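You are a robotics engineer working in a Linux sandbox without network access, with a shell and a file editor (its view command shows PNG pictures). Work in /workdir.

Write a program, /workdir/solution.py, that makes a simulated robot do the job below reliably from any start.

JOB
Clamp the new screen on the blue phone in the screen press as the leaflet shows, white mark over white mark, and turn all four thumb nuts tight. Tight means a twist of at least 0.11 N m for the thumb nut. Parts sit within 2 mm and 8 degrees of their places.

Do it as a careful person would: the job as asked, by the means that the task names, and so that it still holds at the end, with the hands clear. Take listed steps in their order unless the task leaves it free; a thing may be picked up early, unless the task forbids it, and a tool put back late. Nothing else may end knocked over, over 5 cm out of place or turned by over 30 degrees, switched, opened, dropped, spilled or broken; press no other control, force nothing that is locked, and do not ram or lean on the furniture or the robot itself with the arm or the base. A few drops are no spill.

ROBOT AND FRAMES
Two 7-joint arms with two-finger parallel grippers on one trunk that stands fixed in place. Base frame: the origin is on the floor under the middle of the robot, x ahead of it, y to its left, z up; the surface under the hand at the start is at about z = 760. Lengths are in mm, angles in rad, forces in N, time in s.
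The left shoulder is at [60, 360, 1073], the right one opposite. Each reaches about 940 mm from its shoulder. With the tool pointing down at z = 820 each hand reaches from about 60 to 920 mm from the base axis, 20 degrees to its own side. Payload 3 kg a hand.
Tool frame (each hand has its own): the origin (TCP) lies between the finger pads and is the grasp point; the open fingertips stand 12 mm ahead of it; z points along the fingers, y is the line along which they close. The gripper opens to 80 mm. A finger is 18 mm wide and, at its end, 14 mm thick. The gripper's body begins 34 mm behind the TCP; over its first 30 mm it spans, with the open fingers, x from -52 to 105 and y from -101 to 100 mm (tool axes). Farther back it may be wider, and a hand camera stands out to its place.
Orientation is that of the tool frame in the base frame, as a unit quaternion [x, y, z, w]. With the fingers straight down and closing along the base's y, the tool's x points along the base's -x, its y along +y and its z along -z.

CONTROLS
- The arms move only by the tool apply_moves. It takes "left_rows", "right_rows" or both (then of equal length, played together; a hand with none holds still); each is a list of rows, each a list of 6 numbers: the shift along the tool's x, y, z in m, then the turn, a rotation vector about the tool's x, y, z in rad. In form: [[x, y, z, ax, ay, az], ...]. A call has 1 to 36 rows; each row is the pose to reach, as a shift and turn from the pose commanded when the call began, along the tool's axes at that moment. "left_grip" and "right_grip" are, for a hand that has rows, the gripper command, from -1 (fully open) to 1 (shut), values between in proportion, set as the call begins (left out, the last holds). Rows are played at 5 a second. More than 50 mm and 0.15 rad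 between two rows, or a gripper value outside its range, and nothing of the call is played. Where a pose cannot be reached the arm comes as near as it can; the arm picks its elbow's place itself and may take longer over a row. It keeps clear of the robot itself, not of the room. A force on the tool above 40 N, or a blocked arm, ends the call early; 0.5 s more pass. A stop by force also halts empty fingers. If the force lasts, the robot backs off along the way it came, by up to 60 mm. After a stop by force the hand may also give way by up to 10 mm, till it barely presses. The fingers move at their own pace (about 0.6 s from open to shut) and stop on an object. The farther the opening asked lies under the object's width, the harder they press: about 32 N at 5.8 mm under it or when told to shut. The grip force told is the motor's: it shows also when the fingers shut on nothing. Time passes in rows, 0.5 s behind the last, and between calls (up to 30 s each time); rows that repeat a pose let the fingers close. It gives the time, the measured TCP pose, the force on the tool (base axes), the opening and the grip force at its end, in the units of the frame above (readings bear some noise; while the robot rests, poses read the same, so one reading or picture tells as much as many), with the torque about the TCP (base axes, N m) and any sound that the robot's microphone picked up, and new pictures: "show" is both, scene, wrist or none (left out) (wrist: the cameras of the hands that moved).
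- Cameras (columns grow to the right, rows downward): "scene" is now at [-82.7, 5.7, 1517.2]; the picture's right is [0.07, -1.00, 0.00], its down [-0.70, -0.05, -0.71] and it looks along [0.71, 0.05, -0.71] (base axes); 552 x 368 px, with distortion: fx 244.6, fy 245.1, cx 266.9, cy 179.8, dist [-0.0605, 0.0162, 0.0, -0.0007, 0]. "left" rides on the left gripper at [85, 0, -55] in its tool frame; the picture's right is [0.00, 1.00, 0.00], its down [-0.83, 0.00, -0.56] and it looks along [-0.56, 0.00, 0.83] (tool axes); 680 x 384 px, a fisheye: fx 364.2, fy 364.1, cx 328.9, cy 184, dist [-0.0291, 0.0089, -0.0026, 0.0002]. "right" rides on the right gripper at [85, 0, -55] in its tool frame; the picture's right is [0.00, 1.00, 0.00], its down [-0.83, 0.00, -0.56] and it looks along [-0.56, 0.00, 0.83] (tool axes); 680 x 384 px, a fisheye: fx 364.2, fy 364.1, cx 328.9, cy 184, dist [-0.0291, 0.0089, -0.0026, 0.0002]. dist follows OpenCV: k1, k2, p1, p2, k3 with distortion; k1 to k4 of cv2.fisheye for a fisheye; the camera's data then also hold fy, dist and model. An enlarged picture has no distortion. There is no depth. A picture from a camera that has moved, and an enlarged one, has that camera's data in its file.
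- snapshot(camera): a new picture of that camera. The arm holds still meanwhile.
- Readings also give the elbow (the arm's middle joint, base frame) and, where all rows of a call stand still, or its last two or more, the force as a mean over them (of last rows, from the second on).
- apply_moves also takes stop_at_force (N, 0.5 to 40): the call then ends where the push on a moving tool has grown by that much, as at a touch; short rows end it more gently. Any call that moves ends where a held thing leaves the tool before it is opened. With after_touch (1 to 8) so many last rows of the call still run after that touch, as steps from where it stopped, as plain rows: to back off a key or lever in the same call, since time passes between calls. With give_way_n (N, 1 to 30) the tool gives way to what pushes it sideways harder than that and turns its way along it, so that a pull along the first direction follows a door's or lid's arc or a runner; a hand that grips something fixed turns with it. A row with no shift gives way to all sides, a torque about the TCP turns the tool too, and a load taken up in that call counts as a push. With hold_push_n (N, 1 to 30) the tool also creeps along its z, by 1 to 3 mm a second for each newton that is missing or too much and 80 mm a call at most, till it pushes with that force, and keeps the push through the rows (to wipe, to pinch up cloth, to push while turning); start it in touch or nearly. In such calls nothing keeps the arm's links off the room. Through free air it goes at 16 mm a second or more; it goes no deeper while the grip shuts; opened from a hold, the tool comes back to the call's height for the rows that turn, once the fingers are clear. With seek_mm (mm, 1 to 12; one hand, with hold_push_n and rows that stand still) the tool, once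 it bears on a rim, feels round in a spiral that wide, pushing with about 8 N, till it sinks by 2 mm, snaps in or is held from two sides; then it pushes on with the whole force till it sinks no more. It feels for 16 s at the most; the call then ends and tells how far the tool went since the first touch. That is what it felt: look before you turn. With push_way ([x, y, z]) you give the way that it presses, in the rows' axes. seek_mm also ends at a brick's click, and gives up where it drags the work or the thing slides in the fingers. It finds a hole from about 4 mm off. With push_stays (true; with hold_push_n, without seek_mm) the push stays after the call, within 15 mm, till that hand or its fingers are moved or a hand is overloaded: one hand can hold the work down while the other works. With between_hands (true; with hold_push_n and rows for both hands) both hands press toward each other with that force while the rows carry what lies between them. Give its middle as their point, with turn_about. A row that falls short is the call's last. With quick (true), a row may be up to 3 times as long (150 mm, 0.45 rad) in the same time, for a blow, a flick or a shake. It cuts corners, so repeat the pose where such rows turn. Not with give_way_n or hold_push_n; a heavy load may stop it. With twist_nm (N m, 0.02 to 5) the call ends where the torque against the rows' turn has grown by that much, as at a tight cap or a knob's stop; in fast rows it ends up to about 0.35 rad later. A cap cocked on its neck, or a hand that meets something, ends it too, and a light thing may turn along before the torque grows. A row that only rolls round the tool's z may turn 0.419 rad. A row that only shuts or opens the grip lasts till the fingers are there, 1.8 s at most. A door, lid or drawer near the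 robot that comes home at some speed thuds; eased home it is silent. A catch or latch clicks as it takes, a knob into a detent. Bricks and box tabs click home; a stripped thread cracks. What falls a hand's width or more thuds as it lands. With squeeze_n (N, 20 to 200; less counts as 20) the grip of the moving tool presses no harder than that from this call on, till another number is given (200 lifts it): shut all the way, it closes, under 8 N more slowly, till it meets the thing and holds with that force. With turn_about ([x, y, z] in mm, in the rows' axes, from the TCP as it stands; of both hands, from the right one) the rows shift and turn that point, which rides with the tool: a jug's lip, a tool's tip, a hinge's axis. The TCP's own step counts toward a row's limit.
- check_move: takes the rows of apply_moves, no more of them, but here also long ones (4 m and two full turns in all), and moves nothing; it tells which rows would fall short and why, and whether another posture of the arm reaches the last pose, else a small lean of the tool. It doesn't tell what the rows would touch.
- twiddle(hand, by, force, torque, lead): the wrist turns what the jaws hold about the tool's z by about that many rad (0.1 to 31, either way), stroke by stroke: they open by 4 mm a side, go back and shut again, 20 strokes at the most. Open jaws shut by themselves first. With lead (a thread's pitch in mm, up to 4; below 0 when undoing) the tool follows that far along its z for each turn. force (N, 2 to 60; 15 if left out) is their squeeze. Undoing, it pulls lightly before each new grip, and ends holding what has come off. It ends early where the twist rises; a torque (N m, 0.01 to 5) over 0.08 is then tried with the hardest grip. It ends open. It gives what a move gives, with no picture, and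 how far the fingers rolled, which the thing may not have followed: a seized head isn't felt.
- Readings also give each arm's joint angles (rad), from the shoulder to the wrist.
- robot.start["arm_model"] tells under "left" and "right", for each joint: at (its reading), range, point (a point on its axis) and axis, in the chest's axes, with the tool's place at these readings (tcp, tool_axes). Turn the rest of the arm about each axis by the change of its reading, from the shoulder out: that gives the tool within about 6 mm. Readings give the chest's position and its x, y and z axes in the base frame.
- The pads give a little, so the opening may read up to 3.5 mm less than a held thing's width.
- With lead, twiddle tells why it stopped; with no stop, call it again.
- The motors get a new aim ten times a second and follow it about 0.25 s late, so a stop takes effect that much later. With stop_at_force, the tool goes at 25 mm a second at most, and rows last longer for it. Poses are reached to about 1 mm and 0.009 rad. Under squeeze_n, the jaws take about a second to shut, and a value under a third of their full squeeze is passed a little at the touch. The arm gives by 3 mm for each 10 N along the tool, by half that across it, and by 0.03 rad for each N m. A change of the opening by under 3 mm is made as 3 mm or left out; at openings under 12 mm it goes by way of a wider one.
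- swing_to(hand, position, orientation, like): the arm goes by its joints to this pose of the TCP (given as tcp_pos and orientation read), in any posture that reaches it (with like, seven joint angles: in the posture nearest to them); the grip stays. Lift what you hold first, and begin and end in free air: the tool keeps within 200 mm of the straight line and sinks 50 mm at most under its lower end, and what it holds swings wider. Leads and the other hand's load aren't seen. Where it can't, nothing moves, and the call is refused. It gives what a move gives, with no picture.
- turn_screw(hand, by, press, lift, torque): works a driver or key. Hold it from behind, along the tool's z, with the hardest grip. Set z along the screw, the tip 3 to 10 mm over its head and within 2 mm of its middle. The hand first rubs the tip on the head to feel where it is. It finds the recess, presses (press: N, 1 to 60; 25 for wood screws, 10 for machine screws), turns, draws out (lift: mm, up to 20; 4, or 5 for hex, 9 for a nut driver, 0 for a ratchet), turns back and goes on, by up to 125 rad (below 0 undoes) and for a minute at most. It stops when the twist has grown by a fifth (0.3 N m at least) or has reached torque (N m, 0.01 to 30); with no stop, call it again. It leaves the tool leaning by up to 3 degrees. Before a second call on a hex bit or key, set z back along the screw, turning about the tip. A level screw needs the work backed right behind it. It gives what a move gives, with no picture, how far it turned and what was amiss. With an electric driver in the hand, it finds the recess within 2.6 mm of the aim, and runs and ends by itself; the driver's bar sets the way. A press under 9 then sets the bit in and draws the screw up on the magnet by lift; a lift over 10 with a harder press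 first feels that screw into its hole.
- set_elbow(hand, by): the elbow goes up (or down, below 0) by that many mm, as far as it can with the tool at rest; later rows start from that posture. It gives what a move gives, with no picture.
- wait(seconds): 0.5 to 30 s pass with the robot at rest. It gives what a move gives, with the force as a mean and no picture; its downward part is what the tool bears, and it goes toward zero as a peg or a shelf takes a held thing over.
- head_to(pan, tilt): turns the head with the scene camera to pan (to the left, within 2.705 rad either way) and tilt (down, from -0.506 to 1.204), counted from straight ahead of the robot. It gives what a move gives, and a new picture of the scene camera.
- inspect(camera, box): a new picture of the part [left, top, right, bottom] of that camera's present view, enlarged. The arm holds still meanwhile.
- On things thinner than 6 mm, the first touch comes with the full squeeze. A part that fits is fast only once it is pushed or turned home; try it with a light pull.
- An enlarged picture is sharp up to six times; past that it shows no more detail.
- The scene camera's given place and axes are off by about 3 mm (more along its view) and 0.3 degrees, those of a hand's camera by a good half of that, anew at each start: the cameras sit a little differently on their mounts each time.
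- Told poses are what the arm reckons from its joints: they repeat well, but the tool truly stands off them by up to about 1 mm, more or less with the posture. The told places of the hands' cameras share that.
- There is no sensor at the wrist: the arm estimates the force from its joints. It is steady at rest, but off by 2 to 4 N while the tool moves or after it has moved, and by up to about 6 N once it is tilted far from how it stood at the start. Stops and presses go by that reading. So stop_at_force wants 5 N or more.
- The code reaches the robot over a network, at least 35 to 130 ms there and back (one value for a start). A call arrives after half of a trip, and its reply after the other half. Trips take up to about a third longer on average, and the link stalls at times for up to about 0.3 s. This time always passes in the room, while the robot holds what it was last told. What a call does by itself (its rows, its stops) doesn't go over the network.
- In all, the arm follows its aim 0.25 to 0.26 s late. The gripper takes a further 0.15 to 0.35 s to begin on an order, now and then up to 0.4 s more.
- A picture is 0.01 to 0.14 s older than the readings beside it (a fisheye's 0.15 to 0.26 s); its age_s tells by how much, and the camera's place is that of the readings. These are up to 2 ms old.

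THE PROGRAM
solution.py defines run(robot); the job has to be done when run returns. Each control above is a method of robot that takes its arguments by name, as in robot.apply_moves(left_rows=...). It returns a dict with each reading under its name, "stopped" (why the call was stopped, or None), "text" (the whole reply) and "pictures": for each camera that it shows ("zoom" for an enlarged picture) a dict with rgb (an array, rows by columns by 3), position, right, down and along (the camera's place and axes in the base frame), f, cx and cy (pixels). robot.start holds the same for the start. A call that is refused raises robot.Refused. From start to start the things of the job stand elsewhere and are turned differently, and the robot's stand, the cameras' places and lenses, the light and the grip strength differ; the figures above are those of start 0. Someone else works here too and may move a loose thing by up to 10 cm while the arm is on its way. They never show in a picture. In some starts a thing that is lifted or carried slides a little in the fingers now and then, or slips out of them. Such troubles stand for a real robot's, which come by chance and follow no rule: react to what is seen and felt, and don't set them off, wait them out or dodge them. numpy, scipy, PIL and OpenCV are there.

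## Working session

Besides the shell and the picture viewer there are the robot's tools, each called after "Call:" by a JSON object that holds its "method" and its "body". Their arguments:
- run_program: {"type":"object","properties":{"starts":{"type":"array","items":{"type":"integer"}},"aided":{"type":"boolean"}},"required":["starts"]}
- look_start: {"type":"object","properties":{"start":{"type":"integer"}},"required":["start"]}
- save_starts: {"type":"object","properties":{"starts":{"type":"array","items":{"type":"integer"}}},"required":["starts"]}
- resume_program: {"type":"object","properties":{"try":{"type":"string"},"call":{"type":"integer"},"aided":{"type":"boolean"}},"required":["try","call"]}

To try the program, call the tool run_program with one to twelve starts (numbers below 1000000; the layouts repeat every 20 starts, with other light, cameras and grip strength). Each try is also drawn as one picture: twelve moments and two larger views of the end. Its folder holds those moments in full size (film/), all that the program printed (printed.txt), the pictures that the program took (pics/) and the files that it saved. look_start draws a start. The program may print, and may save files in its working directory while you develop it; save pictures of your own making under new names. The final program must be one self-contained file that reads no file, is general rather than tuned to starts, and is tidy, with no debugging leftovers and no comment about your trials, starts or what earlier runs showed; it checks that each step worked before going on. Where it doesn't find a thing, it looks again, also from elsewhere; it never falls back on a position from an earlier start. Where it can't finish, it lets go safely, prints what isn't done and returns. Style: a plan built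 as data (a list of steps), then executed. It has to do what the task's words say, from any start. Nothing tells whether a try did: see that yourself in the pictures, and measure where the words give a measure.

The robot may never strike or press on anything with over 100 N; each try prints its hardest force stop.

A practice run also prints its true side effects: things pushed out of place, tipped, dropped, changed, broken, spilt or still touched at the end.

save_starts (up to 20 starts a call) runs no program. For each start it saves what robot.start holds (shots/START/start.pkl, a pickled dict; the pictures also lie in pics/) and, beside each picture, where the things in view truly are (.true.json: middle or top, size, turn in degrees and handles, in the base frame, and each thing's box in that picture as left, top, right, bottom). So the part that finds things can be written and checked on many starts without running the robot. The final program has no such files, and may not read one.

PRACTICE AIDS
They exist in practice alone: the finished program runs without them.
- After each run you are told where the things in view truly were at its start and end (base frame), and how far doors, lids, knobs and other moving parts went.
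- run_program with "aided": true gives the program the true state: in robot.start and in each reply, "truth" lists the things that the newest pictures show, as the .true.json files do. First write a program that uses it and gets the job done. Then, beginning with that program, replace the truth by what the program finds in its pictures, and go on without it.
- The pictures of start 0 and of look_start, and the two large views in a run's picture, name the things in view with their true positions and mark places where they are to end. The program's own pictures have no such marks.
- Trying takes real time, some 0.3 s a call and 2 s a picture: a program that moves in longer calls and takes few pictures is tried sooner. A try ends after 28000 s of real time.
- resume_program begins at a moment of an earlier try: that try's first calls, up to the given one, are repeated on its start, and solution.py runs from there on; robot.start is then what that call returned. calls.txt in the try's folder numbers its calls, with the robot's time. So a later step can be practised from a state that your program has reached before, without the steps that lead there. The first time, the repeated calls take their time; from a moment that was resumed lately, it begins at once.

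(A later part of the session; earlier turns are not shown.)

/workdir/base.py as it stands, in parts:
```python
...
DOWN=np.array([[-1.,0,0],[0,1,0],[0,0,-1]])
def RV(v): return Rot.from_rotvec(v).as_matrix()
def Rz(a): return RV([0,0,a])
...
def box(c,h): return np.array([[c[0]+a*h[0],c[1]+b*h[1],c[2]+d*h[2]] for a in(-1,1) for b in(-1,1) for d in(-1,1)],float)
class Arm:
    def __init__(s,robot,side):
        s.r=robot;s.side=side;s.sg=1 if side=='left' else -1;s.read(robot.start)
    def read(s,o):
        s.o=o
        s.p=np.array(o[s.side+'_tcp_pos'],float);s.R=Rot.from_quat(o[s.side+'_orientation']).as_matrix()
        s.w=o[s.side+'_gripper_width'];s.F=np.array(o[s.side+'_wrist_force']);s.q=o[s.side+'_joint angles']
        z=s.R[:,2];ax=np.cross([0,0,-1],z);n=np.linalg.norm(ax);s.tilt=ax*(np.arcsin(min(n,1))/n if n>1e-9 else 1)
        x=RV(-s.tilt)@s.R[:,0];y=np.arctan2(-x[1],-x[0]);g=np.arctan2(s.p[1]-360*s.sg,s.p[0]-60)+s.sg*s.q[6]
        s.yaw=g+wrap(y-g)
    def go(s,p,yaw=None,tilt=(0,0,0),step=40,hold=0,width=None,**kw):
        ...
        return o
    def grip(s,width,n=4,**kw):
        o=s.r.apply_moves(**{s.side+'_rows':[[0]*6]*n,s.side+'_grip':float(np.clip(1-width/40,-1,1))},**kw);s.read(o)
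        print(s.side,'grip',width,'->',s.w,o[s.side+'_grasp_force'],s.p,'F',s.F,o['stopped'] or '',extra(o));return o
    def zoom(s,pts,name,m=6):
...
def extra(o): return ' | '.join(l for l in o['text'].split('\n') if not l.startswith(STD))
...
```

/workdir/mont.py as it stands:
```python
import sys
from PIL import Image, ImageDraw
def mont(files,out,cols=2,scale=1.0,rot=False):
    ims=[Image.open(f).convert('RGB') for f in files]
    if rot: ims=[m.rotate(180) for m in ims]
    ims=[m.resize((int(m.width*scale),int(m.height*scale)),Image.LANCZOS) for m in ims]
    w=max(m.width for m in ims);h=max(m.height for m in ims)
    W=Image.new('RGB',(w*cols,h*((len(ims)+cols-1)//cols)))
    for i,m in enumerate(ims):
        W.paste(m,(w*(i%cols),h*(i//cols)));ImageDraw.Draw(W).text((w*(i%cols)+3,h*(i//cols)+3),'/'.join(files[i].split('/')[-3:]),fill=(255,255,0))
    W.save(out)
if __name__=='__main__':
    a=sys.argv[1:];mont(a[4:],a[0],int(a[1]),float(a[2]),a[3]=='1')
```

```bash
cd /workdir; python3 - <<'E'
s=open('base.py').read()
a=s.index('    def go(');b=s.index('    def grip(')
s=s[:a]+'''    def go(s,p,yaw=None,tilt=(0,0,0),step=40,hold=0,width=None,quiet=False,**kw):
        p=np.array(p,float);yaw=s.cyaw if yaw is None else yaw;tilt=np.array(tilt,float)
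        n=max(1,int(np.ceil(max(np.linalg.norm(p-s.cp)/step,(abs(yaw-s.cyaw)+np.linalg.norm(tilt-s.ctilt))/0.14))))
        rows=[];R0=RV(s.ctilt)@Rz(s.cyaw)@DOWN
        for k in range(1,n+1):
            t=k/n;R=RV(s.ctilt+(tilt-s.ctilt)*t)@Rz(s.cyaw+(yaw-s.cyaw)*t)@DOWN
            rows.append(list(R0.T@(p-s.cp)*t/1000)+list(Rot.from_matrix(R0.T@R).as_rotvec()))
        a={s.side+'_rows':rows+rows[-1:]*hold}
        if width is not None: a[s.side+'_grip']=float(np.clip(1-width/40,-1,1))
        o=s.r.apply_moves(**a,**kw);s.read(o)
        g=1 if (o['stopped'] or np.linalg.norm(s.p-p)>3 or 'hold_push_n' in kw) else 0.15
        s.cp=p+g*(s.p-p);s.cyaw=yaw+g*(s.yaw-yaw);s.ctilt=tilt+g*(s.tilt-tilt)
        if not quiet: print(s.side,'go',p,'err',s.p-p,'ang',(s.yaw-yaw)*1000//1,(s.tilt-tilt)[:2]*1000,'F',s.F,'w',s.w,o[s.side+'_grasp_force'],extra(o))
        return o
    def rebase(s): s.cp=s.p.copy();s.cyaw=s.yaw;s.ctilt=s.tilt.copy()
    def settle(s,p,yaw=None,tilt=(0,0,0),tol=0.3):
        p=np.array(p,float);q=p.copy()
        for k in range(10):
            s.go(q,yaw,tilt,quiet=True,step=10)
            e=s.p-p
            if np.hypot(*e[:2])<tol: break
            q=p+[0,0,0.8*(k%2)];q[:2]-=0.4*e[:2]
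        print('settle',k+1,e)
'''+s[b:]
s=s.replace("s.read(robot.start)","s.read(robot.start);s.rebase()")
s+='''
def tr(o,names): print([(t['name'],t['centre'],t['yaw'],t['tilt'],t['foot_top_z']) for t in o['truth'] if any(n in t['name'] for n in names)])
'''
open('base.py','w').write(s)
E
cat base.py > solution.py; cat >> solution.py <<'E'
def run(robot):
    L=Arm(robot,'left');Rr=Arm(robot,'right')
    Rr.go([450,-300,1000])
    P=np.array([567,-10,0.])
    h=np.pi/2
    for name,A,c,top,th,wd,tip,tl,zb in [('bed',L,(591,185),778,5,59,772.5,-0.087,787),('pho',L,(505,185),775,9,59,768,0,787.3),('scr',L,(419,185),776.5,3.5,55,774,0,795),('cus',Rr,(591,-205),778,5,59,774,0,798),('pla',Rr,(505,-205),774,8,59,767.5,0,803)]:
        if name=='cus': L.go([450,300,900],0);
        yaw=-h*A.sg;c=np.array([c[0],c[1]-(14 if name=='cus' else 0),0.]);tilt=(0,tl,0)
        A.go(c+[0,30*A.sg,880],yaw,width=wd+10);A.zoom(box(c+[0,0,top],(32,72,3)),name+'_pre')
        A.go(c+[0,0,812],yaw,tilt)
        A.go(c+[0,0,tip+12],yaw,tilt,step=8,stop_at_force=6)
        A.settle(c+[0,0,tip+12],yaw,tilt)
        A.grip(0,6,squeeze_n=20)
        A.zoom(box(c+[0,0,top],(32,72,3)),name+'_grip')
        dz=A.p[2]-(top-th)
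        A.go(c+[0,0,845+dz],yaw,tilt)
        Q=P+[0,-14 if name=='cus' else 0,0]
        A.go(Q+[0,0,845+dz],yaw,tilt)
        A.go(Q+[0,0,815+dz],yaw,tilt)
        o=A.zoom(box(P+[0,0,815],(40,80,3)),name+'_held');tr(o,['pad','phone','screen','plate'])
        A.go(Q+[0,0,zb+dz+2],yaw,tilt,step=5,stop_at_force=6)
        A.settle(Q+[0,0,zb+dz+2],yaw,tilt)
        A.go(Q+[0,0,zb+dz],yaw,tilt,step=5,stop_at_force=6)
        A.zoom(box(P+[0,0,zb],(40,80,3)),name+'_down')
        A.grip(wd+8)
        A.go(A.p+[0,0,60],yaw,tilt)
        A.go(Q+[0,-30*A.sg,890],yaw)
        o=A.zoom(box(P+[0,0,zb],(40,80,3)),name+'_after');tr(o,['pad','phone','screen','plate'])
    for name,A,c,yaw,Q,yq in [('barB',Rr,(584,-331),np.radians(-33),(0,-40),0),('barA',L,(525,292),0,(0,40),0)]:
        if A is L: Rr.go([450,-300,900],0)
        c=np.array([c[0],c[1],0.]);Q=P+[Q[0],Q[1],0]
        A.go(c+[0,0,870],yaw,width=30);A.zoom(box(c+[0,0,771],(56,40,5)),name+'_pre')
        A.go(c+[0,0,800],yaw)
        A.go(c+[0,0,780],yaw,step=8,stop_at_force=6);A.settle(c+[0,0,780],yaw)
        A.grip(0,6,squeeze_n=30);dz=A.p[2]-766
        A.go(c+[0,0,845+dz],yaw);A.go(Q+[0,0,845+dz],yq);A.settle(Q+[0,0,839+dz],yq)
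        o=A.zoom(box(Q+[0,0,845],(56,12,5)),name+'_held');tr(o,['bar'])
        A.go(Q+[0,0,811+dz],yq,step=4,stop_at_force=6)
        A.grip(28);A.go(Q+[0,0,890],yq)
        o=A.zoom(box(Q+[0,0,820],(56,12,15)),name+'_after');tr(o,['bar'])
    for name,A,c,yaw,Q,yq,d,hh in [('wasA',L,(440,302),0,(43,40),0,18,6),('wasB',Rr,(441,-128),0,(-43,-40),0,18,6),('nutB',Rr,(410,-86),0,(-43,-40),0,26,14)]:
        if name=='wasB': L.go([450,300,900],0)
        c=np.array([c[0],c[1],0.]);Q=P+[Q[0],Q[1],0]
        A.go(c+[30,0,860],yaw,width=d+10);A.zoom(box(c+[0,0,770],(16,16,8)),name+'_pre')
        A.go(c+[0,0,800],yaw)
        A.go(c+[0,0,779.2],yaw,step=8,stop_at_force=6);A.settle(c+[0,0,779.2],yaw)
        A.grip(0,6,squeeze_n=20);dz=A.p[2]-766
        A.go(c+[0,0,845+dz],yaw);A.go(Q+[0,0,845+dz],yq);A.settle(Q+[0,0,838+dz],yq)
        o=A.zoom(box(Q+[0,0,840],(16,16,12)),name+'_held');tr(o,['washer','nut'])
        A.go(Q+[0,0,821+dz],yq,step=3,stop_at_force=6)
        if hh==6:
            A.grip(28);A.go(Q+[0,0,890],yq)
            o=A.zoom(box(Q+[0,0,826],(16,16,12)),name+'_after');tr(o,['washer'])
    o=A.zoom(box(Q+[0,0,840],(16,16,12)),name+'_on');tr(o,['nut'])
E
```

```text
(no output)
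```

Call:
{"method": "run_program", "body": {"starts": [2], "aided": true}}

```text
start 2: the program ran to its end; ended at 230 s after 203 calls; force stops 0; side effects: sp nut is still touched; picture: runs/008_start2/film.png
truly, at the start (base frame, mm): bed pad middle [591.0, 185.0, 775.0], turned -90.0 degrees; screenless phone middle [505.0, 185.0, 771.0], turned -90.0 degrees; new screen middle [419.0, 185.0, 775.0], turned -90.0 degrees; cushion pad middle [591.0, -205.0, 775.0], turned -90.0 degrees; press plate middle [505.0, -205.0, 770.0], turned -90.0 degrees; clamp bar middle [525.0, 292.0, 771.0], turned -90.0 degrees; clamp bar middle [584.0, -331.0, 771.0], turned 57.0 degrees; thick washer middle [363.0, -53.0, 766.0], turned 112.0 degrees; thick washer middle [366.0, 15.0, 767.0], turned -109.0 degrees; thick washer middle [440.0, 302.0, 769.0], turned 166.0 degrees; thick washer middle [441.0, -128.0, 769.0], turned 171.0 degrees; thumb nut middle [410.0, -86.0, 773.0], turned 1.0 degrees; thumb nut middle [462.0, -41.0, 773.0], turned 113.0 degrees; thumb nut middle [378.0, -173.0, 773.0], turned 147.0 degrees; thumb nut middle [500.0, -305.0, 773.0], turned 2.0 degrees; suction cup middle [750.0, 290.0, 781.0], turned 90.0 degrees
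truly, at the end (base frame, mm): bed pad middle [568.0, -10.0, 784.0], turned -90.0 degrees; screenless phone middle [567.0, -10.0, 792.0], turned -90.0 degrees; new screen middle [567.0, -10.0, 797.0], turned -90.0 degrees; cushion pad middle [567.0, -10.0, 801.0], turned -90.0 degrees; press plate middle [567.0, -9.0, 808.0], turned -90.0 degrees; clamp bar middle [567.0, 30.0, 817.0], turned -90.0 degrees; clamp bar middle [567.0, -50.0, 816.0], turned 90.0 degrees; thick washer middle [363.0, -53.0, 766.0], turned 111.0 degrees; thick washer middle [366.0, 15.0, 767.0], turned -109.0 degrees; thick washer middle [610.0, 30.0, 825.0], turned 165.0 degrees; thick washer middle [525.0, -51.0, 824.0], turned 167.0 degrees; thumb nut middle [524.0, -50.0, 839.0], turned 0.0 degrees; thumb nut middle [462.0, -41.0, 773.0], turned 113.0 degrees; thumb nut middle [378.0, -173.0, 773.0], turned 147.0 degrees; thumb nut middle [500.0, -305.0, 773.0], turned 2.0 degrees; screen press middle [567.0, -10.0, 801.0], turned -90.0 degrees
), ('thick washer', [525.0, -50.0, 842.0], 166.0, 1, [839.0, 845.0]), ('thumb nut', [410.0, -86.0, 773.0], 1.0, 0, [766.0, 780.0]), ('thumb nut', [462.0, -41.0, 773.0], 113.0, 0, [766.0, 780.0]), ('thumb nut', [378.0, -173.0, 773.0], 147.0, 0, [766.0, 780.0]), ('thumb nut', [500.0, -305.0, 773.0], 2.0, 0, [766.0, 780.0])]
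right go [524.  -50.  834.3] err [-0.1 -0.2 -0.1] ang 1.0 [ 0. -2.] F [-0.7  0.1 -1.3] w 16.5 17.5 
right grip 28 -> 27.7 0.2 [523.8 -50.2 834.2] F [-0.8  0.1 -1.1]  
right go [524. -50. 890.] err [ 0.3 -0.5  0.5] ang 1.0 [ 0. -2.] F [ 1.3  0.5 -0.3] w 27.7 0.2 
[('thick washer', [363.0, -53.0, 766.0], 111.0, 23, [759.0, 773.0]), ('thick washer', [366.0, 15.0, 767.0], -109.0, 32, [758.0, 776.0]), ('thick washer', [610.0, 30.0, 825.0], 165.0, 1, [822.0, 828.0]), ('thick washer', [525.0, -50.0, 824.0], 166.0, 1, [821.0, 827.0])]
right go [440. -86. 860.] err [-0.8  0.4  0.2] ang 1.0 [ 0.01 -6.  ] F [-0.1  0.1  0. ] w 35.6 0.1 
right go [410. -86. 800.] err [-0.6 -0.2  0.3] ang -1.0 [-2.  2.] F [ 0.  -0.2  0.9] w 35.6 0.0 
right go [410.  -86.  779.2] err [0.2 0.5 0.3] ang 0.0 [-2.  2.] F [0.3 1.1 1. ] w 35.6 0.0 
settle 6 [-0.1 -0.2 -0.1]
right grip 0 -> 25.5 18.6 [410.  -86.2 779.3] F [ 0.6 -0.3  0.2]  
right go [410.  -86.  858.3] err [-0.2 -0.5 -0.1] ang 0.0 [6. 2.] F [ 0.  -0.7 -0.6] w 25.5 18.7 
right go [524.  -50.  858.3] err [ 0.3 -0.9 -0.4] ang 0.0 [8. 4.] F [ 0.  -1.2 -1.2] w 25.5 18.6 
settle 3 [-0.1 -0.1  1.2]
[('thick washer', [363.0, -53.0, 766.0], 111.0, 23, [759.0, 773.0]), ('thick washer', [366.0, 15.0, 767.0], -109.0, 32, [758.0, 776.0]), ('thick washer', [610.0, 30.0, 825.0], 165.0, 1, [822.0, 828.0]), ('thick washer', [525.0, -50.0, 824.0], 166.0, 1, [821.0, 827.0]), ('thumb nut', [524.0, -50.0, 846.0], 0.0, 0, [839.0, 853.0]), ('thumb nut', [462.0, -41.0, 773.0], 113.0, 0, [766.0, 780.0]), ('thumb nut', [378.0, -173.0, 773.0], 147.0, 0, [766.0, 780.0]), ('thumb nut', [500.0, -305.0, 773.0], 2.0, 0, [766.0, 780.0])]
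right go [524.  -50.  834.3] err [ 0.   0.4 10.8] ang 0.0 [0. 0.] F [-0.3  1.   0.5] w 25.5 18.8 stopped in row 4 (right hand): the force on the tool changed by as much as was asked; the commanded pose now lies on the row's line, as far along as the tool got
[('thumb nut', [524.0, -50.0, 839.0], 0.0, 0, [832.0, 846.0]), ('thumb nut', [462.0, -41.0, 773.0], 113.0, 0, [766.0, 780.0]), ('thumb nut', [378.0, -173.0, 773.0], 147.0, 0, [766.0, 780.0]), ('thumb nut', [500.0, -305.0, 773.0], 2.0, 0, [766.0, 780.0])]
```

```bash
cd /workdir; R=runs/008_start2; python3 - <<'E'
import re
for l in open('/workdir/runs/008_start2/printed.txt'):
    if l.startswith('[('):
        print('   ',[t for t in eval(l) if t[1][2]>781])
    elif 'settle' in l or 'grip' in l or 'stopped' in l or len(l)>150: print(l.strip()[:230])
E
python3 mont.py pics/a.png 4 0.7 0 $R/bed_{grip,held,down}.png $R/scr_after.png $R/bar?_{pre,held,after}.png $R/was?_{pre,held,after}.png $R/nutB_{pre,held,on}.png; tail -3 $R/calls.txt
```

```text
settle 1 [ 0.1 -0.2  0. ]
left grip 0 -> 58.2 18.6 [591.1 184.8 784.3] F [ 0.  -0.2  0. ]
    [('bed pad', [568.0, -10.0, 818.0], -90.0, 2, [815.0, 822.0]), ('screen press', [567.0, -10.0, 801.0], -90.0, 0, [766.0, 836.0])]
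left go [567.  -10.  800.3] err [ 0.   0.1 14.7] ang 1.0 [ 0.06 -0.7 ] F [-1.7  0.1  0.6] w 58.2 18.1 stopped in row 4 (left hand): the force on the tool changed by as much as was asked; the commanded pose now lies on the row's li
settle 2 [-0.1  0.2  0.3]
left grip 67 -> 67.2 0.1 [567.3 -10.9 798.6] F [-1.4  0.5  1.2]
    [('bed pad', [568.0, -10.0, 784.0], -90.0, 0, [782.0, 787.0]), ('screen press', [567.0, -10.0, 801.0], -90.0, 0, [766.0, 836.0])]
settle 9 [0.1 0.1 0.5]
left grip 0 -> 58.8 19.5 [505.1 185.1 780.4] F [0.2 0.7 0.2]
    [('bed pad', [568.0, -10.0, 784.0], -90.0, 0, [782.0, 787.0]), ('screenless phone', [566.0, -10.0, 820.0], -90.0, 0, [815.0, 825.0]), ('screen press', [567.0, -10.0, 801.0], -90.0, 0, [766.0, 836.0])]
settle 1 [ 0.  -0.1  0.6]
left grip 67 -> 66.9 0.0 [566.9  -9.9 802.2] F [0.6 0.5 0.8]
    [('bed pad', [568.0, -10.0, 784.0], -90.0, 0, [782.0, 787.0]), ('screenless phone', [567.0, -10.0, 792.0], -90.0, 0, [787.0, 796.0]), ('screen press', [567.0, -10.0, 801.0], -90.0, 0, [766.0, 836.0])]
settle 1 [ 0.   0.1 -0.2]
left grip 0 -> 54.3 18.0 [419.  185.1 785.7] F [0.4 0.4 0.5]
    [('bed pad', [568.0, -10.0, 784.0], -90.0, 0, [782.0, 787.0]), ('screenless phone', [567.0, -10.0, 792.0], -90.0, 0, [787.0, 796.0]), ('new screen', [566.0, -10.0, 816.0], -90.0, 1, [814.0, 818.0]), ('screen press', [567.0, -10.0, 801.0], -90.0, 0, [766.0, 836.0])]
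settle 1 [-0.1  0.2  0. ]
left grip 63 -> 63.3 0.0 [567.2  -9.6 807.4] F [ 1.2  0.  -0.3]
    [('bed pad', [568.0, -10.0, 784.0], -90.0, 0, [782.0, 787.0]), ('screenless phone', [567.0, -10.0, 792.0], -90.0, 0, [787.0, 796.0]), ('new screen', [567.0, -9.0, 797.0], -90.0, 1, [794.0, 800.0]), ('screen press', [567.0, -10.0, 801.0], -90.0, 0, [766.0, 836.0])]
settle 1 [0.3 0.  0.4]
right grip 0 -> 58.2 16.7 [ 591.5 -218.9  786.3] F [ 0.7  0.8 -0.6]
    [('bed pad', [568.0, -10.0, 784.0], -90.0, 0, [782.0, 787.0]), ('screenless phone', [567.0, -10.0, 792.0], -90.0, 0, [787.0, 796.0]), ('new screen', [567.0, -10.0, 797.0], -90.0, 1, [794.0, 800.0]), ('cushion pad', [566.0, -10.0, 817.0], -90.0, 0, [815.0, 820.0]), ('screen press', [567.0, -10.0, 801.0], -90.0, 0, [766.0, 836.0])]
settle 3 [ 0.1 -0.2  0.7]
right grip 67 -> 67.2 0.0 [567.2 -24.4 811.2] F [-0.5  0.5 -1.7]
    [('bed pad', [568.0, -10.0, 784.0], -90.0, 0, [782.0, 787.0]), ('screenless phone', [567.0, -10.0, 792.0], -90.0, 0, [787.0, 796.0]), ('new screen', [567.0, -9.0, 797.0], -90.0, 1, [794.0, 800.0]), ('cushion pad', [567.0, -10.0, 801.0], -90.0, 1, [798.0, 805.0]), ('screen press', [567.0, -10.0, 801.0], -90.0, 0, [766.0, 836.0])]
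settle 1 [ 0.   0.  -0.3]
right grip 0 -> 58.8 19.4 [ 505.1 -205.   779.3] F [ 0.3  1.4 -0.6]
    [('bed pad', [568.0, -10.0, 784.0], -90.0, 0, [782.0, 787.0]), ('screenless phone', [567.0, -10.0, 792.0], -90.0, 0, [787.0, 796.0]), ('new screen', [567.0, -9.0, 797.0], -90.0, 1, [794.0, 800.0]), ('cushion pad', [567.0, -10.0, 801.0], -90.0, 1, [798.0, 805.0]), ('press plate', [567.0, -9.0, 819.0], -90.0, 0, [815.0, 824.0]), ('screen press', [567.0, -10.0, 801.0], -90.0, 0, [766.0, 836.0])]
settle 1 [0.2 0.  0. ]
right grip 67 -> 66.9 0.0 [567.1 -10.  816.5] F [ 0.3  1.7 -0.2]
    [('bed pad', [568.0, -10.0, 784.0], -90.0, 0, [782.0, 787.0]), ('screenless phone', [567.0, -10.0, 792.0], -90.0, 0, [787.0, 796.0]), ('new screen', [567.0, -9.0, 797.0], -90.0, 1, [794.0, 800.0]), ('cushion pad', [567.0, -10.0, 801.0], -90.0, 1, [798.0, 805.0]), ('press plate', [567.0, -9.0, 808.0], -90.0, 1, [803.0, 813.0]), ('screen press', [567.0, -10.0, 801.0], -90.0, 0, [766.0, 836.0])]
settle 1 [ 0.2  0.1 -0.1]
right grip 0 -> 17.1 32.0 [ 584.2 -330.9  779.8] F [0.  0.5 0. ]
settle 7 [-0.1  0.2  1. ]
    [('clamp bar', [567.0, -50.0, 845.0], 90.0, 0, [840.0, 850.0])]
right grip 28 -> 28.3 0.1 [567.4 -50.1 824.3] F [0.4 2.3 0. ]
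    [('clamp bar', [567.0, -50.0, 816.0], 90.0, 1, [810.0, 822.0])]
settle 1 [ 0.2  0.1 -0.3]
left grip 0 -> 17.1 31.9 [525.2 292.2 779.7] F [ 1.1  0.  -0.9]
settle 10 [-0.2  0.2 -0.3]
    [('clamp bar', [567.0, 31.0, 844.0], -90.0, 0, [839.0, 849.0]), ('clamp bar', [567.0, -50.0, 816.0], 90.0, 1, [811.0, 821.0])]
left grip 28 -> 28.3 0.0 [566.5  29.6 824.9] F [ 0.  -0.6 -1.1]
    [('clamp bar', [567.0, 30.0, 817.0], -90.0, 1, [812.0, 822.0]), ('clamp bar', [567.0, -50.0, 816.0], 90.0, 1, [811.0, 821.0])]
settle 4 [-0.2  0.  -0.8]
left grip 0 -> 16.5 18.3 [439.8 302.  778.5] F [ 0.2  0.7 -0.6]
settle 1 [ 0.1 -0.1  0.2]
    [('thick washer', [610.0, 30.0, 841.0], 165.0, 0, [838.0, 844.0])]
left grip 28 -> 28.6 0.1 [610.3  29.9 834.3] F [ 0.4 -0.4  1.7]
    [('thick washer', [610.0, 30.0, 825.0], 165.0, 1, [822.0, 828.0])]
settle 1 [ 0.  -0.1  0. ]
right grip 0 -> 16.5 18.0 [ 441.  -128.   779.3] F [ 1.   0.7 -1.7]
settle 1 [ 0.   0.  -0.2]
    [('thick washer', [610.0, 30.0, 825.0], 165.0, 1, [822.0, 828.0]), ('thick washer', [525.0, -50.0, 842.0], 166.0, 1, [839.0, 845.0])]
right grip 28 -> 27.7 0.2 [523.8 -50.2 834.2] F [-0.8  0.1 -1.1]
    [('thick washer', [610.0, 30.0, 825.0], 165.0, 1, [822.0, 828.0]), ('thick washer', [525.0, -50.0, 824.0], 166.0, 1, [821.0, 827.0])]
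settle 6 [-0.1 -0.2 -0.1]
right grip 0 -> 25.5 18.6 [410.  -86.2 779.3] F [ 0.6 -0.3  0.2]
settle 3 [-0.1 -0.1  1.2]
    [('thick washer', [610.0, 30.0, 825.0], 165.0, 1, [822.0, 828.0]), ('thick washer', [525.0, -50.0, 824.0], 166.0, 1, [821.0, 827.0]), ('thumb nut', [524.0, -50.0, 846.0], 0.0, 0, [839.0, 853.0])]
right go [524.  -50.  834.3] err [ 0.   0.4 10.8] ang 0.0 [0. 0.] F [-0.3  1.   0.5] w 25.5 18.8 stopped in row 4 (right hand): the force on the tool changed by as much as was asked; the commanded pose now lies on the row's line, 
    [('thumb nut', [524.0, -50.0, 839.0], 0.0, 0, [832.0, 846.0])]
201 228.2 s inspect
202 230.0 s apply_moves
203 230.1 s inspect
```

View /workdir/pics/a.png

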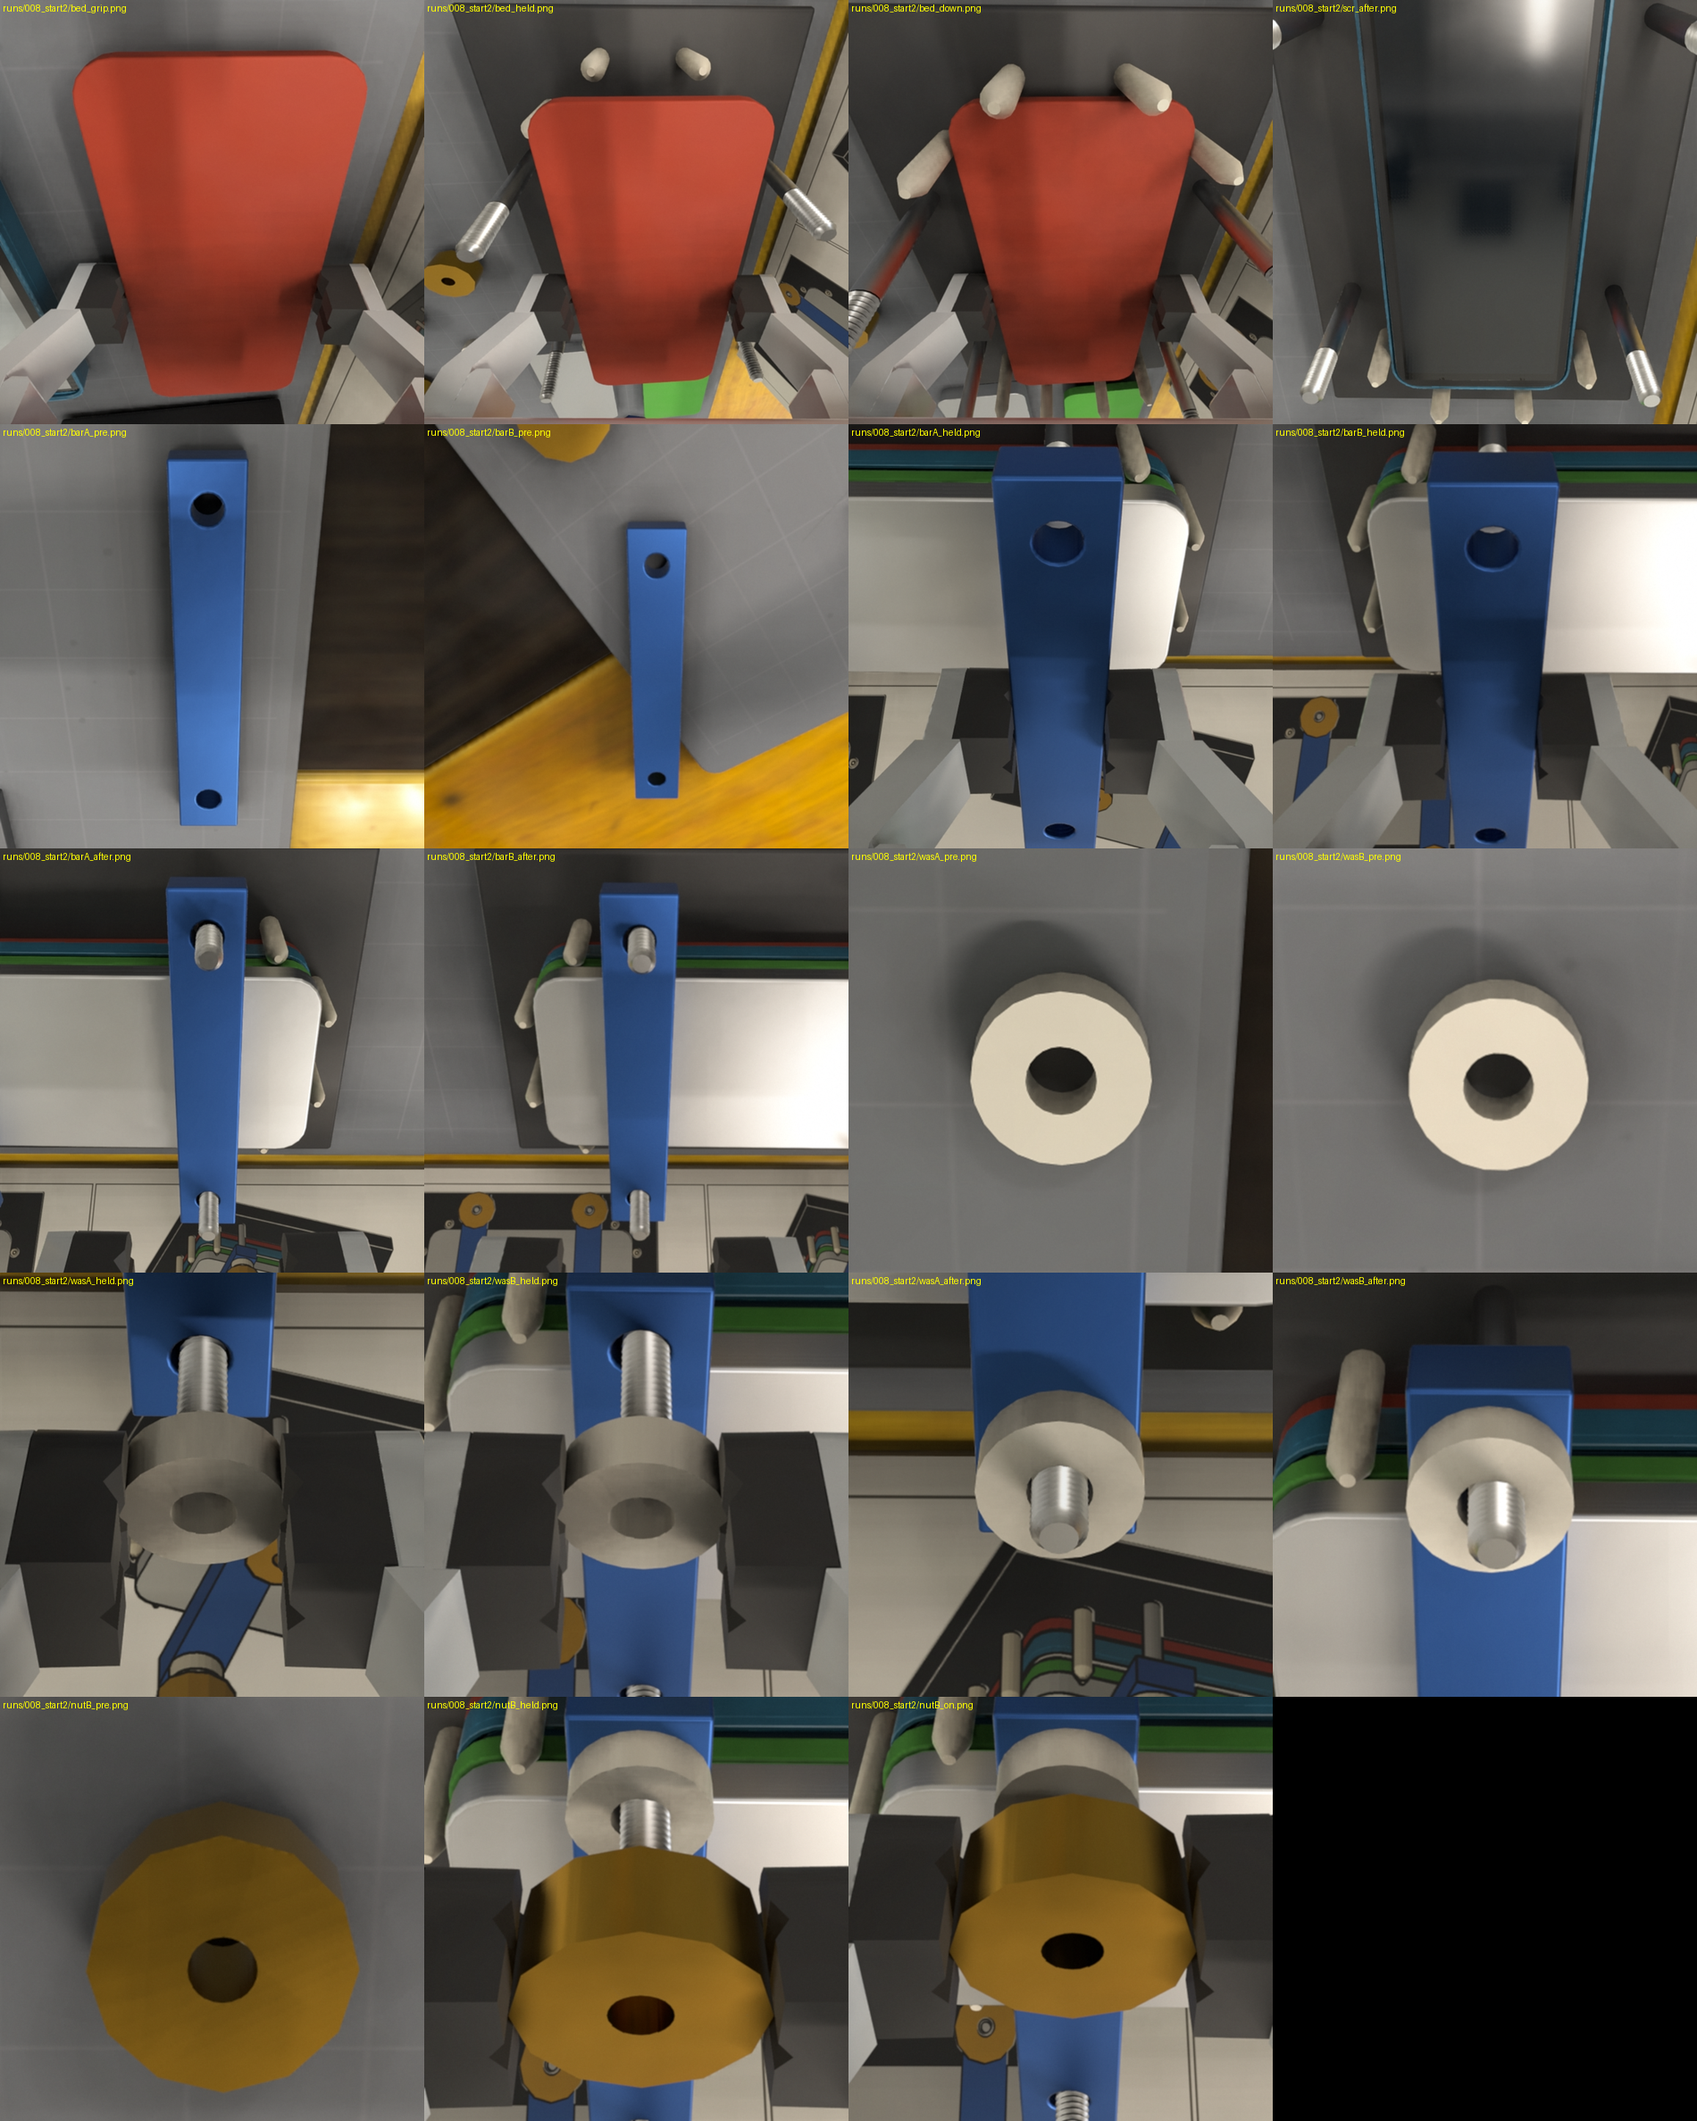

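```bash
cd /workdir; cat base.py > solution.py; cat >> solution.py <<'E'
def run(robot):
    print(robot.start.keys())
    o=robot.wait(seconds=0.5)
    s=robot.snapshot(camera='right')
    robot.start=dict(o,pictures=s['pictures'])
    A=Arm(robot,'right')
    Q=np.array([524,-50,0.])
    for i in range(6):
        o=robot.twiddle(hand='right',by=8 if i==0 else 31,force=15,torque=0.06,lead=1.0);A.read(o);A.rebase()
        print(o['text'] if i==0 else extra(o),A.p,A.yaw,A.w,A.F,o['clock'],o['right_moment'])
        o=A.zoom(box(Q+[0,0,840],(16,16,12)),f'tw{i}');tr(o,['nut'])
E
```

```text
(no output)
```

Call:
{"method": "resume_program", "body": {"try": "008_start2", "call": 203, "aided": true}}

```text
start 2: the program ran to its end; ended at 521 s after 14 calls; force stops 0; side effects: none; picture: runs/009_start2/film.png
truly, at the start (base frame, mm): bed pad middle [591.0, 185.0, 775.0], turned -90.0 degrees; screenless phone middle [505.0, 185.0, 771.0], turned -90.0 degrees; new screen middle [419.0, 185.0, 775.0], turned -90.0 degrees; cushion pad middle [591.0, -205.0, 775.0], turned -90.0 degrees; press plate middle [505.0, -205.0, 770.0], turned -90.0 degrees; clamp bar middle [525.0, 292.0, 771.0], turned -90.0 degrees; clamp bar middle [584.0, -331.0, 771.0], turned 57.0 degrees; thick washer middle [363.0, -53.0, 766.0], turned 112.0 degrees; thick washer middle [366.0, 15.0, 767.0], turned -109.0 degrees; thick washer middle [440.0, 302.0, 769.0], turned 166.0 degrees; thick washer middle [441.0, -128.0, 769.0], turned 171.0 degrees; thumb nut middle [410.0, -86.0, 773.0], turned 1.0 degrees; thumb nut middle [462.0, -41.0, 773.0], turned 113.0 degrees; thumb nut middle [378.0, -173.0, 773.0], turned 147.0 degrees; thumb nut middle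 [500.0, -305.0, 773.0], turned 2.0 degrees; suction cup middle [750.0, 290.0, 781.0], turned 90.0 degrees
truly, at the end (base frame, mm): bed pad middle [567.0, -10.0, 784.0], turned -90.0 degrees; screenless phone middle [567.0, -10.0, 791.0], turned -90.0 degrees; new screen middle [567.0, -9.0, 797.0], turned -90.0 degrees; cushion pad middle [566.0, -11.0, 801.0], turned -91.0 degrees; press plate middle [567.0, -11.0, 808.0], turned -90.0 degrees; clamp bar middle [567.0, 29.0, 818.0], turned -90.0 degrees; clamp bar middle [566.0, -51.0, 818.0], turned 90.0 degrees; thick washer middle [362.0, -53.0, 766.0], turned 111.0 degrees; thick washer middle [365.0, 15.0, 767.0], turned -110.0 degrees; thick washer middle [609.0, 29.0, 827.0], turned 157.0 degrees; thick washer middle [523.0, -51.0, 821.0], turned 154.0 degrees; thumb nut middle [523.0, -50.0, 832.0], turned 61.0 degrees; thumb nut middle [462.0, -41.0, 773.0], turned 113.0 degrees; thumb nut middle [378.0, -173.0, 773.0], turned 147.0 degrees; thumb nut middle [500.0, -305.0, 773.0], turned 2.0 degrees; screen press middle [566.0, -10.0, 801.0], turned -90.0 degrees
 1.0]]
head pan, tilt: [0.038, 0.92]
fingers rolled: 7.994
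strokes: 6 [524.4 -49.2 844. ] -1.708071487682091 39.5 [ 1.3 -0.4 -0.3] 270.0 [0.11, 0.34, 0.03]
[('thumb nut', [524.0, -50.0, 837.0], -98.0, 0, [830.0, 844.0]), ('thumb nut', [462.0, -41.0, 773.0], 113.0, 0, [766.0, 780.0]), ('thumb nut', [378.0, -173.0, 773.0], 147.0, 0, [766.0, 780.0]), ('thumb nut', [500.0, -305.0, 773.0], 2.0, 0, [766.0, 780.0])]
fingers rolled: 12.566 | strokes: 9 [524.3 -49.2 841.3] -1.7180474101254655 39.5 [-0.7  1.8  0.8] 340.0 [-0.12, -0.11, 0.05]
[('thumb nut', [524.0, -50.0, 835.0], -99.0, 0, [828.0, 842.0]), ('thumb nut', [462.0, -41.0, 773.0], 113.0, 0, [766.0, 780.0]), ('thumb nut', [378.0, -173.0, 773.0], 147.0, 0, [766.0, 780.0]), ('thumb nut', [500.0, -305.0, 773.0], 2.0, 0, [766.0, 780.0])]
fingers rolled: 10.489 | strokes: 8 [524.2 -49.8 839.7] 0.3924381796088454 39.5 [-0.9 -1.1  0.4] 407.1 [0.21, 0.0, 0.08]
[('thumb nut', [524.0, -50.0, 834.0], 20.0, 0, [827.0, 841.0]), ('thumb nut', [462.0, -41.0, 773.0], 113.0, 0, [766.0, 780.0]), ('thumb nut', [378.0, -173.0, 773.0], 147.0, 0, [766.0, 780.0]), ('thumb nut', [500.0, -305.0, 773.0], 2.0, 0, [766.0, 780.0])]
fingers rolled: 9.163 | strokes: 9 | stopped: the twist at the wrist rose to the torque asked for [524.  -50.  838.6] -1.3979326198785578 39.8 [ 0.2  0.9 -1.1] 471.1 [0.16, 0.08, 0.11]
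[('thumb nut', [523.0, -50.0, 832.0], -148.0, 0, [825.0, 839.0]), ('thumb nut', [462.0, -41.0, 773.0], 113.0, 0, [766.0, 780.0]), ('thumb nut', [378.0, -173.0, 773.0], 147.0, 0, [766.0, 780.0]), ('thumb nut', [500.0, -305.0, 773.0], 2.0, 0, [766.0, 780.0])]
fingers rolled: 2.339 | strokes: 5 | stopped: the twist at the wrist rose to the torque asked for [524.4 -49.9 838. ] -0.5593469464506078 37.8 [-1.  -0.1 -1.2] 507.1 [0.11, -0.05, 0.01]
[('thumb nut', [523.0, -50.0, 832.0], 80.0, 0, [825.0, 839.0]), ('thumb nut', [462.0, -41.0, 773.0], 113.0, 0, [766.0, 780.0]), ('thumb nut', [378.0, -173.0, 773.0], 147.0, 0, [766.0, 780.0]), ('thumb nut', [500.0, -305.0, 773.0], 2.0, 0, [766.0, 780.0])]
fingers rolled: 0.314 | strokes: 2 | stopped: the twist at the wrist rose to the torque asked for [524.2 -50.2 838. ] -0.8754284943957076 37.8 [-2.  -0.2  0.5] 520.5 [0.13, -0.14, -0.09]
[('thumb nut', [523.0, -50.0, 832.0], 61.0, 0, [825.0, 839.0]), ('thumb nut', [462.0, -41.0, 773.0], 113.0, 0, [766.0, 780.0]), ('thumb nut', [378.0, -173.0, 773.0], 147.0, 0, [766.0, 780.0]), ('thumb nut', [500.0, -305.0, 773.0], 2.0, 0, [766.0, 780.0])]
```

```bash
cd /workdir; cat base.py > solution.py; cat >> solution.py <<'E'
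import time
def run(robot):
    o=robot.wait(seconds=0.5)
    s=robot.snapshot(camera='right')
    robot.start=dict(o,pictures=s['pictures'])
    A=Arm(robot,'right')
    Q=np.array([524,-50,0.])
    def roll(a,n,lead=1.0,**kw):
        t=time.time()
        o=robot.apply_moves(right_rows=[[0,0,lead*a*k/n/2/np.pi/1000,0,0,a*k/n] for k in range(1,n+1)],**kw);A.read(o);A.rebase()
        print('roll',a,n,A.p,round(A.yaw,3),'w',A.w,'F',A.F,'M',o['right_moment'],o['clock'],round(time.time()-t,1),extra(o))
    for i in range(4): roll(0.2,2)
    for st in range(15):
        A.grip(34)
        A.go([524,-50,A.p[2]],1.6,quiet=True)
        A.grip(0,5,squeeze_n=20)
        roll(0.1,1)
        roll(3.0,15,twist_nm=0.08)
        if A.o['stopped']: break
    o=A.zoom(box(Q+[0,0,840],(16,16,12)),f'tw');tr(o,['nut'])
    for i in range(12): roll(0.15,2)
    o=A.zoom(box(Q+[0,0,840],(16,16,12)),f'tw');tr(o,['nut'])
E
```

```text
(no output)
```

Call:
{"method": "resume_program", "body": {"try": "008_start2", "call": 203, "aided": true}}

```text
start 2: the program ran to its end; ended at 276 s after 30 calls; force stops 0; side effects: sp nut is still touched; picture: runs/010_start2/film.png
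truly, at the start (base frame, mm): bed pad middle [591.0, 185.0, 775.0], turned -90.0 degrees; screenless phone middle [505.0, 185.0, 771.0], turned -90.0 degrees; new screen middle [419.0, 185.0, 775.0], turned -90.0 degrees; cushion pad middle [591.0, -205.0, 775.0], turned -90.0 degrees; press plate middle [505.0, -205.0, 770.0], turned -90.0 degrees; clamp bar middle [525.0, 292.0, 771.0], turned -90.0 degrees; clamp bar middle [584.0, -331.0, 771.0], turned 57.0 degrees; thick washer middle [363.0, -53.0, 766.0], turned 112.0 degrees; thick washer middle [366.0, 15.0, 767.0], turned -109.0 degrees; thick washer middle [440.0, 302.0, 769.0], turned 166.0 degrees; thick washer middle [441.0, -128.0, 769.0], turned 171.0 degrees; thumb nut middle [410.0, -86.0, 773.0], turned 1.0 degrees; thumb nut middle [462.0, -41.0, 773.0], turned 113.0 degrees; thumb nut middle [378.0, -173.0, 773.0], turned 147.0 degrees; thumb nut middle [500.0, -305.0, 773.0], turned 2.0 degrees; suction cup middle [750.0, 290.0, 781.0], turned 90.0 degrees
truly, at the end (base frame, mm): bed pad middle [566.0, -11.0, 784.0], turned -91.0 degrees; screenless phone middle [566.0, -10.0, 792.0], turned -91.0 degrees; new screen middle [566.0, -10.0, 797.0], turned -91.0 degrees; cushion pad middle [566.0, -10.0, 801.0], turned -91.0 degrees; press plate middle [566.0, -10.0, 808.0], turned -90.0 degrees; clamp bar middle [566.0, 29.0, 817.0], turned -90.0 degrees; clamp bar middle [566.0, -51.0, 816.0], turned 90.0 degrees; thick washer middle [362.0, -53.0, 766.0], turned 111.0 degrees; thick washer middle [366.0, 15.0, 767.0], turned -110.0 degrees; thick washer middle [610.0, 29.0, 825.0], turned 165.0 degrees; thick washer middle [523.0, -50.0, 824.0], turned 166.0 degrees; thumb nut middle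 [523.0, -50.0, 837.0], turned -108.0 degrees; thumb nut middle [462.0, -41.0, 773.0], turned 113.0 degrees; thumb nut middle [378.0, -173.0, 773.0], turned 147.0 degrees; thumb nut middle [500.0, -305.0, 773.0], turned 2.0 degrees; screen press middle [566.0, -10.0, 801.0], turned -91.0 degrees
 -> 25.5 18.9 [524.2 -50.6 845.5] F [-0.6 -0.5  1.1]  
roll 0.1 1 [524.1 -50.6 845.5] 1.506 w 25.5 F [-0.3  0.6 -0.9] M [0.02, 0.07, 0.07] 244.6 2.3 
roll 3.0 15 [524.1 -48.8 845.1] -1.504 w 25.5 F [ 1.3  6.9 -0.4] M [-0.08, 0.04, 0.04] 248.2 8.0 
right grip 34 -> 34.4 0.1 [524.1 -48.8 845.1] F [-1.2  1.9 -0.3]  
right grip 0 -> 25.5 18.3 [523.8 -52.2 844.7] F [0.  0.6 1.9]  
roll 0.1 1 [523.6 -52.2 844.6] 1.506 w 25.5 F [-0.5 -1.1  0. ] M [0.11, 0.0, 0.06] 258.7 1.8 
roll 3.0 15 [521.9 -48.6 844.5] -0.601 w 25.5 F [-0.6  1.4  0.2] M [0.06, -0.14, 0.14] 262.8 8.8 stopped in row 11 (right hand): the torque grew by the amount asked; the commanded pose is now the measured one
[('thumb nut', [524.0, -50.0, 838.0], 9.0, 0, [831.0, 845.0]), ('thumb nut', [462.0, -41.0, 773.0], 113.0, 0, [766.0, 780.0]), ('thumb nut', [378.0, -173.0, 773.0], 147.0, 0, [766.0, 780.0]), ('thumb nut', [500.0, -305.0, 773.0], 2.0, 0, [766.0, 780.0])]
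roll 0.15 2 [522.1 -48.4 844.4] -0.756 w 25.5 F [ 0.4 -0.1 -2.3] M [0.21, 0.02, -0.03] 264.1 2.3 
roll 0.15 2 [522.4 -48.2 844.4] -0.904 w 25.5 F [ 0.8  2.3 -1.1] M [0.08, 0.04, 0.12] 265.2 2.0 
roll 0.15 2 [522.8 -47.7 844.2] -1.052 w 25.5 F [ 4.1  3.9 -1.3] M [0.01, 0.07, -0.12] 266.2 2.0 
roll 0.15 2 [523.1 -47.5 844.2] -1.204 w 25.5 F [ 3.9  2.9 -0.6] M [0.14, -0.02, 0.03] 267.2 2.2 
roll 0.15 2 [523.4 -47.5 844.2] -1.353 w 25.5 F [3.9 3.3 0.1] M [0.22, -0.08, 0.0] 268.2 2.0 
roll 0.15 2 [523.8 -47.5 844.1] -1.501 w 25.5 F [5.2 5.1 0.7] M [-0.1, 0.12, 0.18] 269.3 2.3 
roll 0.15 2 [524.1 -47.7 844.2] -1.649 w 25.5 F [ 6.1  3.  -0.1] M [0.05, -0.07, 0.09] 270.3 2.2 
roll 0.15 2 [524.4 -47.9 844.3] -1.799 w 25.5 F [ 5.6  2.4 -1.2] M [0.1, 0.17, 0.03] 271.3 2.3 
roll 0.15 2 [524.6 -48.  844.5] -1.951 w 25.5 F [ 7.4  4.  -1.2] M [-0.01, 0.0, 0.12] 272.5 2.3 
roll 0.15 2 [523.6 -49.3 844.7] -2.104 w 24.9 F [ 3.  -1.   0.4] M [0.06, 0.03, 0.07] 273.5 2.4 
roll 0.15 2 [522.1 -51.2 844.5] -2.259 w 23.8 F [ 0.3 -7.1  0.4] M [0.23, 0.08, 0.0] 275.1 3.5 
roll 0.15 2 [521.4 -50.7 844.4] -2.28 w 23.8 F [-3.4 -5.9  0.8] M [0.12, 0.1, -0.01] 276.0 2.3 right hand out of reach, approached as far as the arm can: row 1 (row 1: joint 7 at its end (1 is at the shoulder); short by 0.0 mm and 0.052 rad)
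[('thumb nut', [523.0, -50.0, 837.0], -108.0, 0, [830.0, 844.0]), ('thumb nut', [462.0, -41.0, 773.0], 113.0, 0, [766.0, 780.0]), ('thumb nut', [378.0, -173.0, 773.0], 147.0, 0, [766.0, 780.0]), ('thumb nut', [500.0, -305.0, 773.0], 2.0, 0, [766.0, 780.0])]
```

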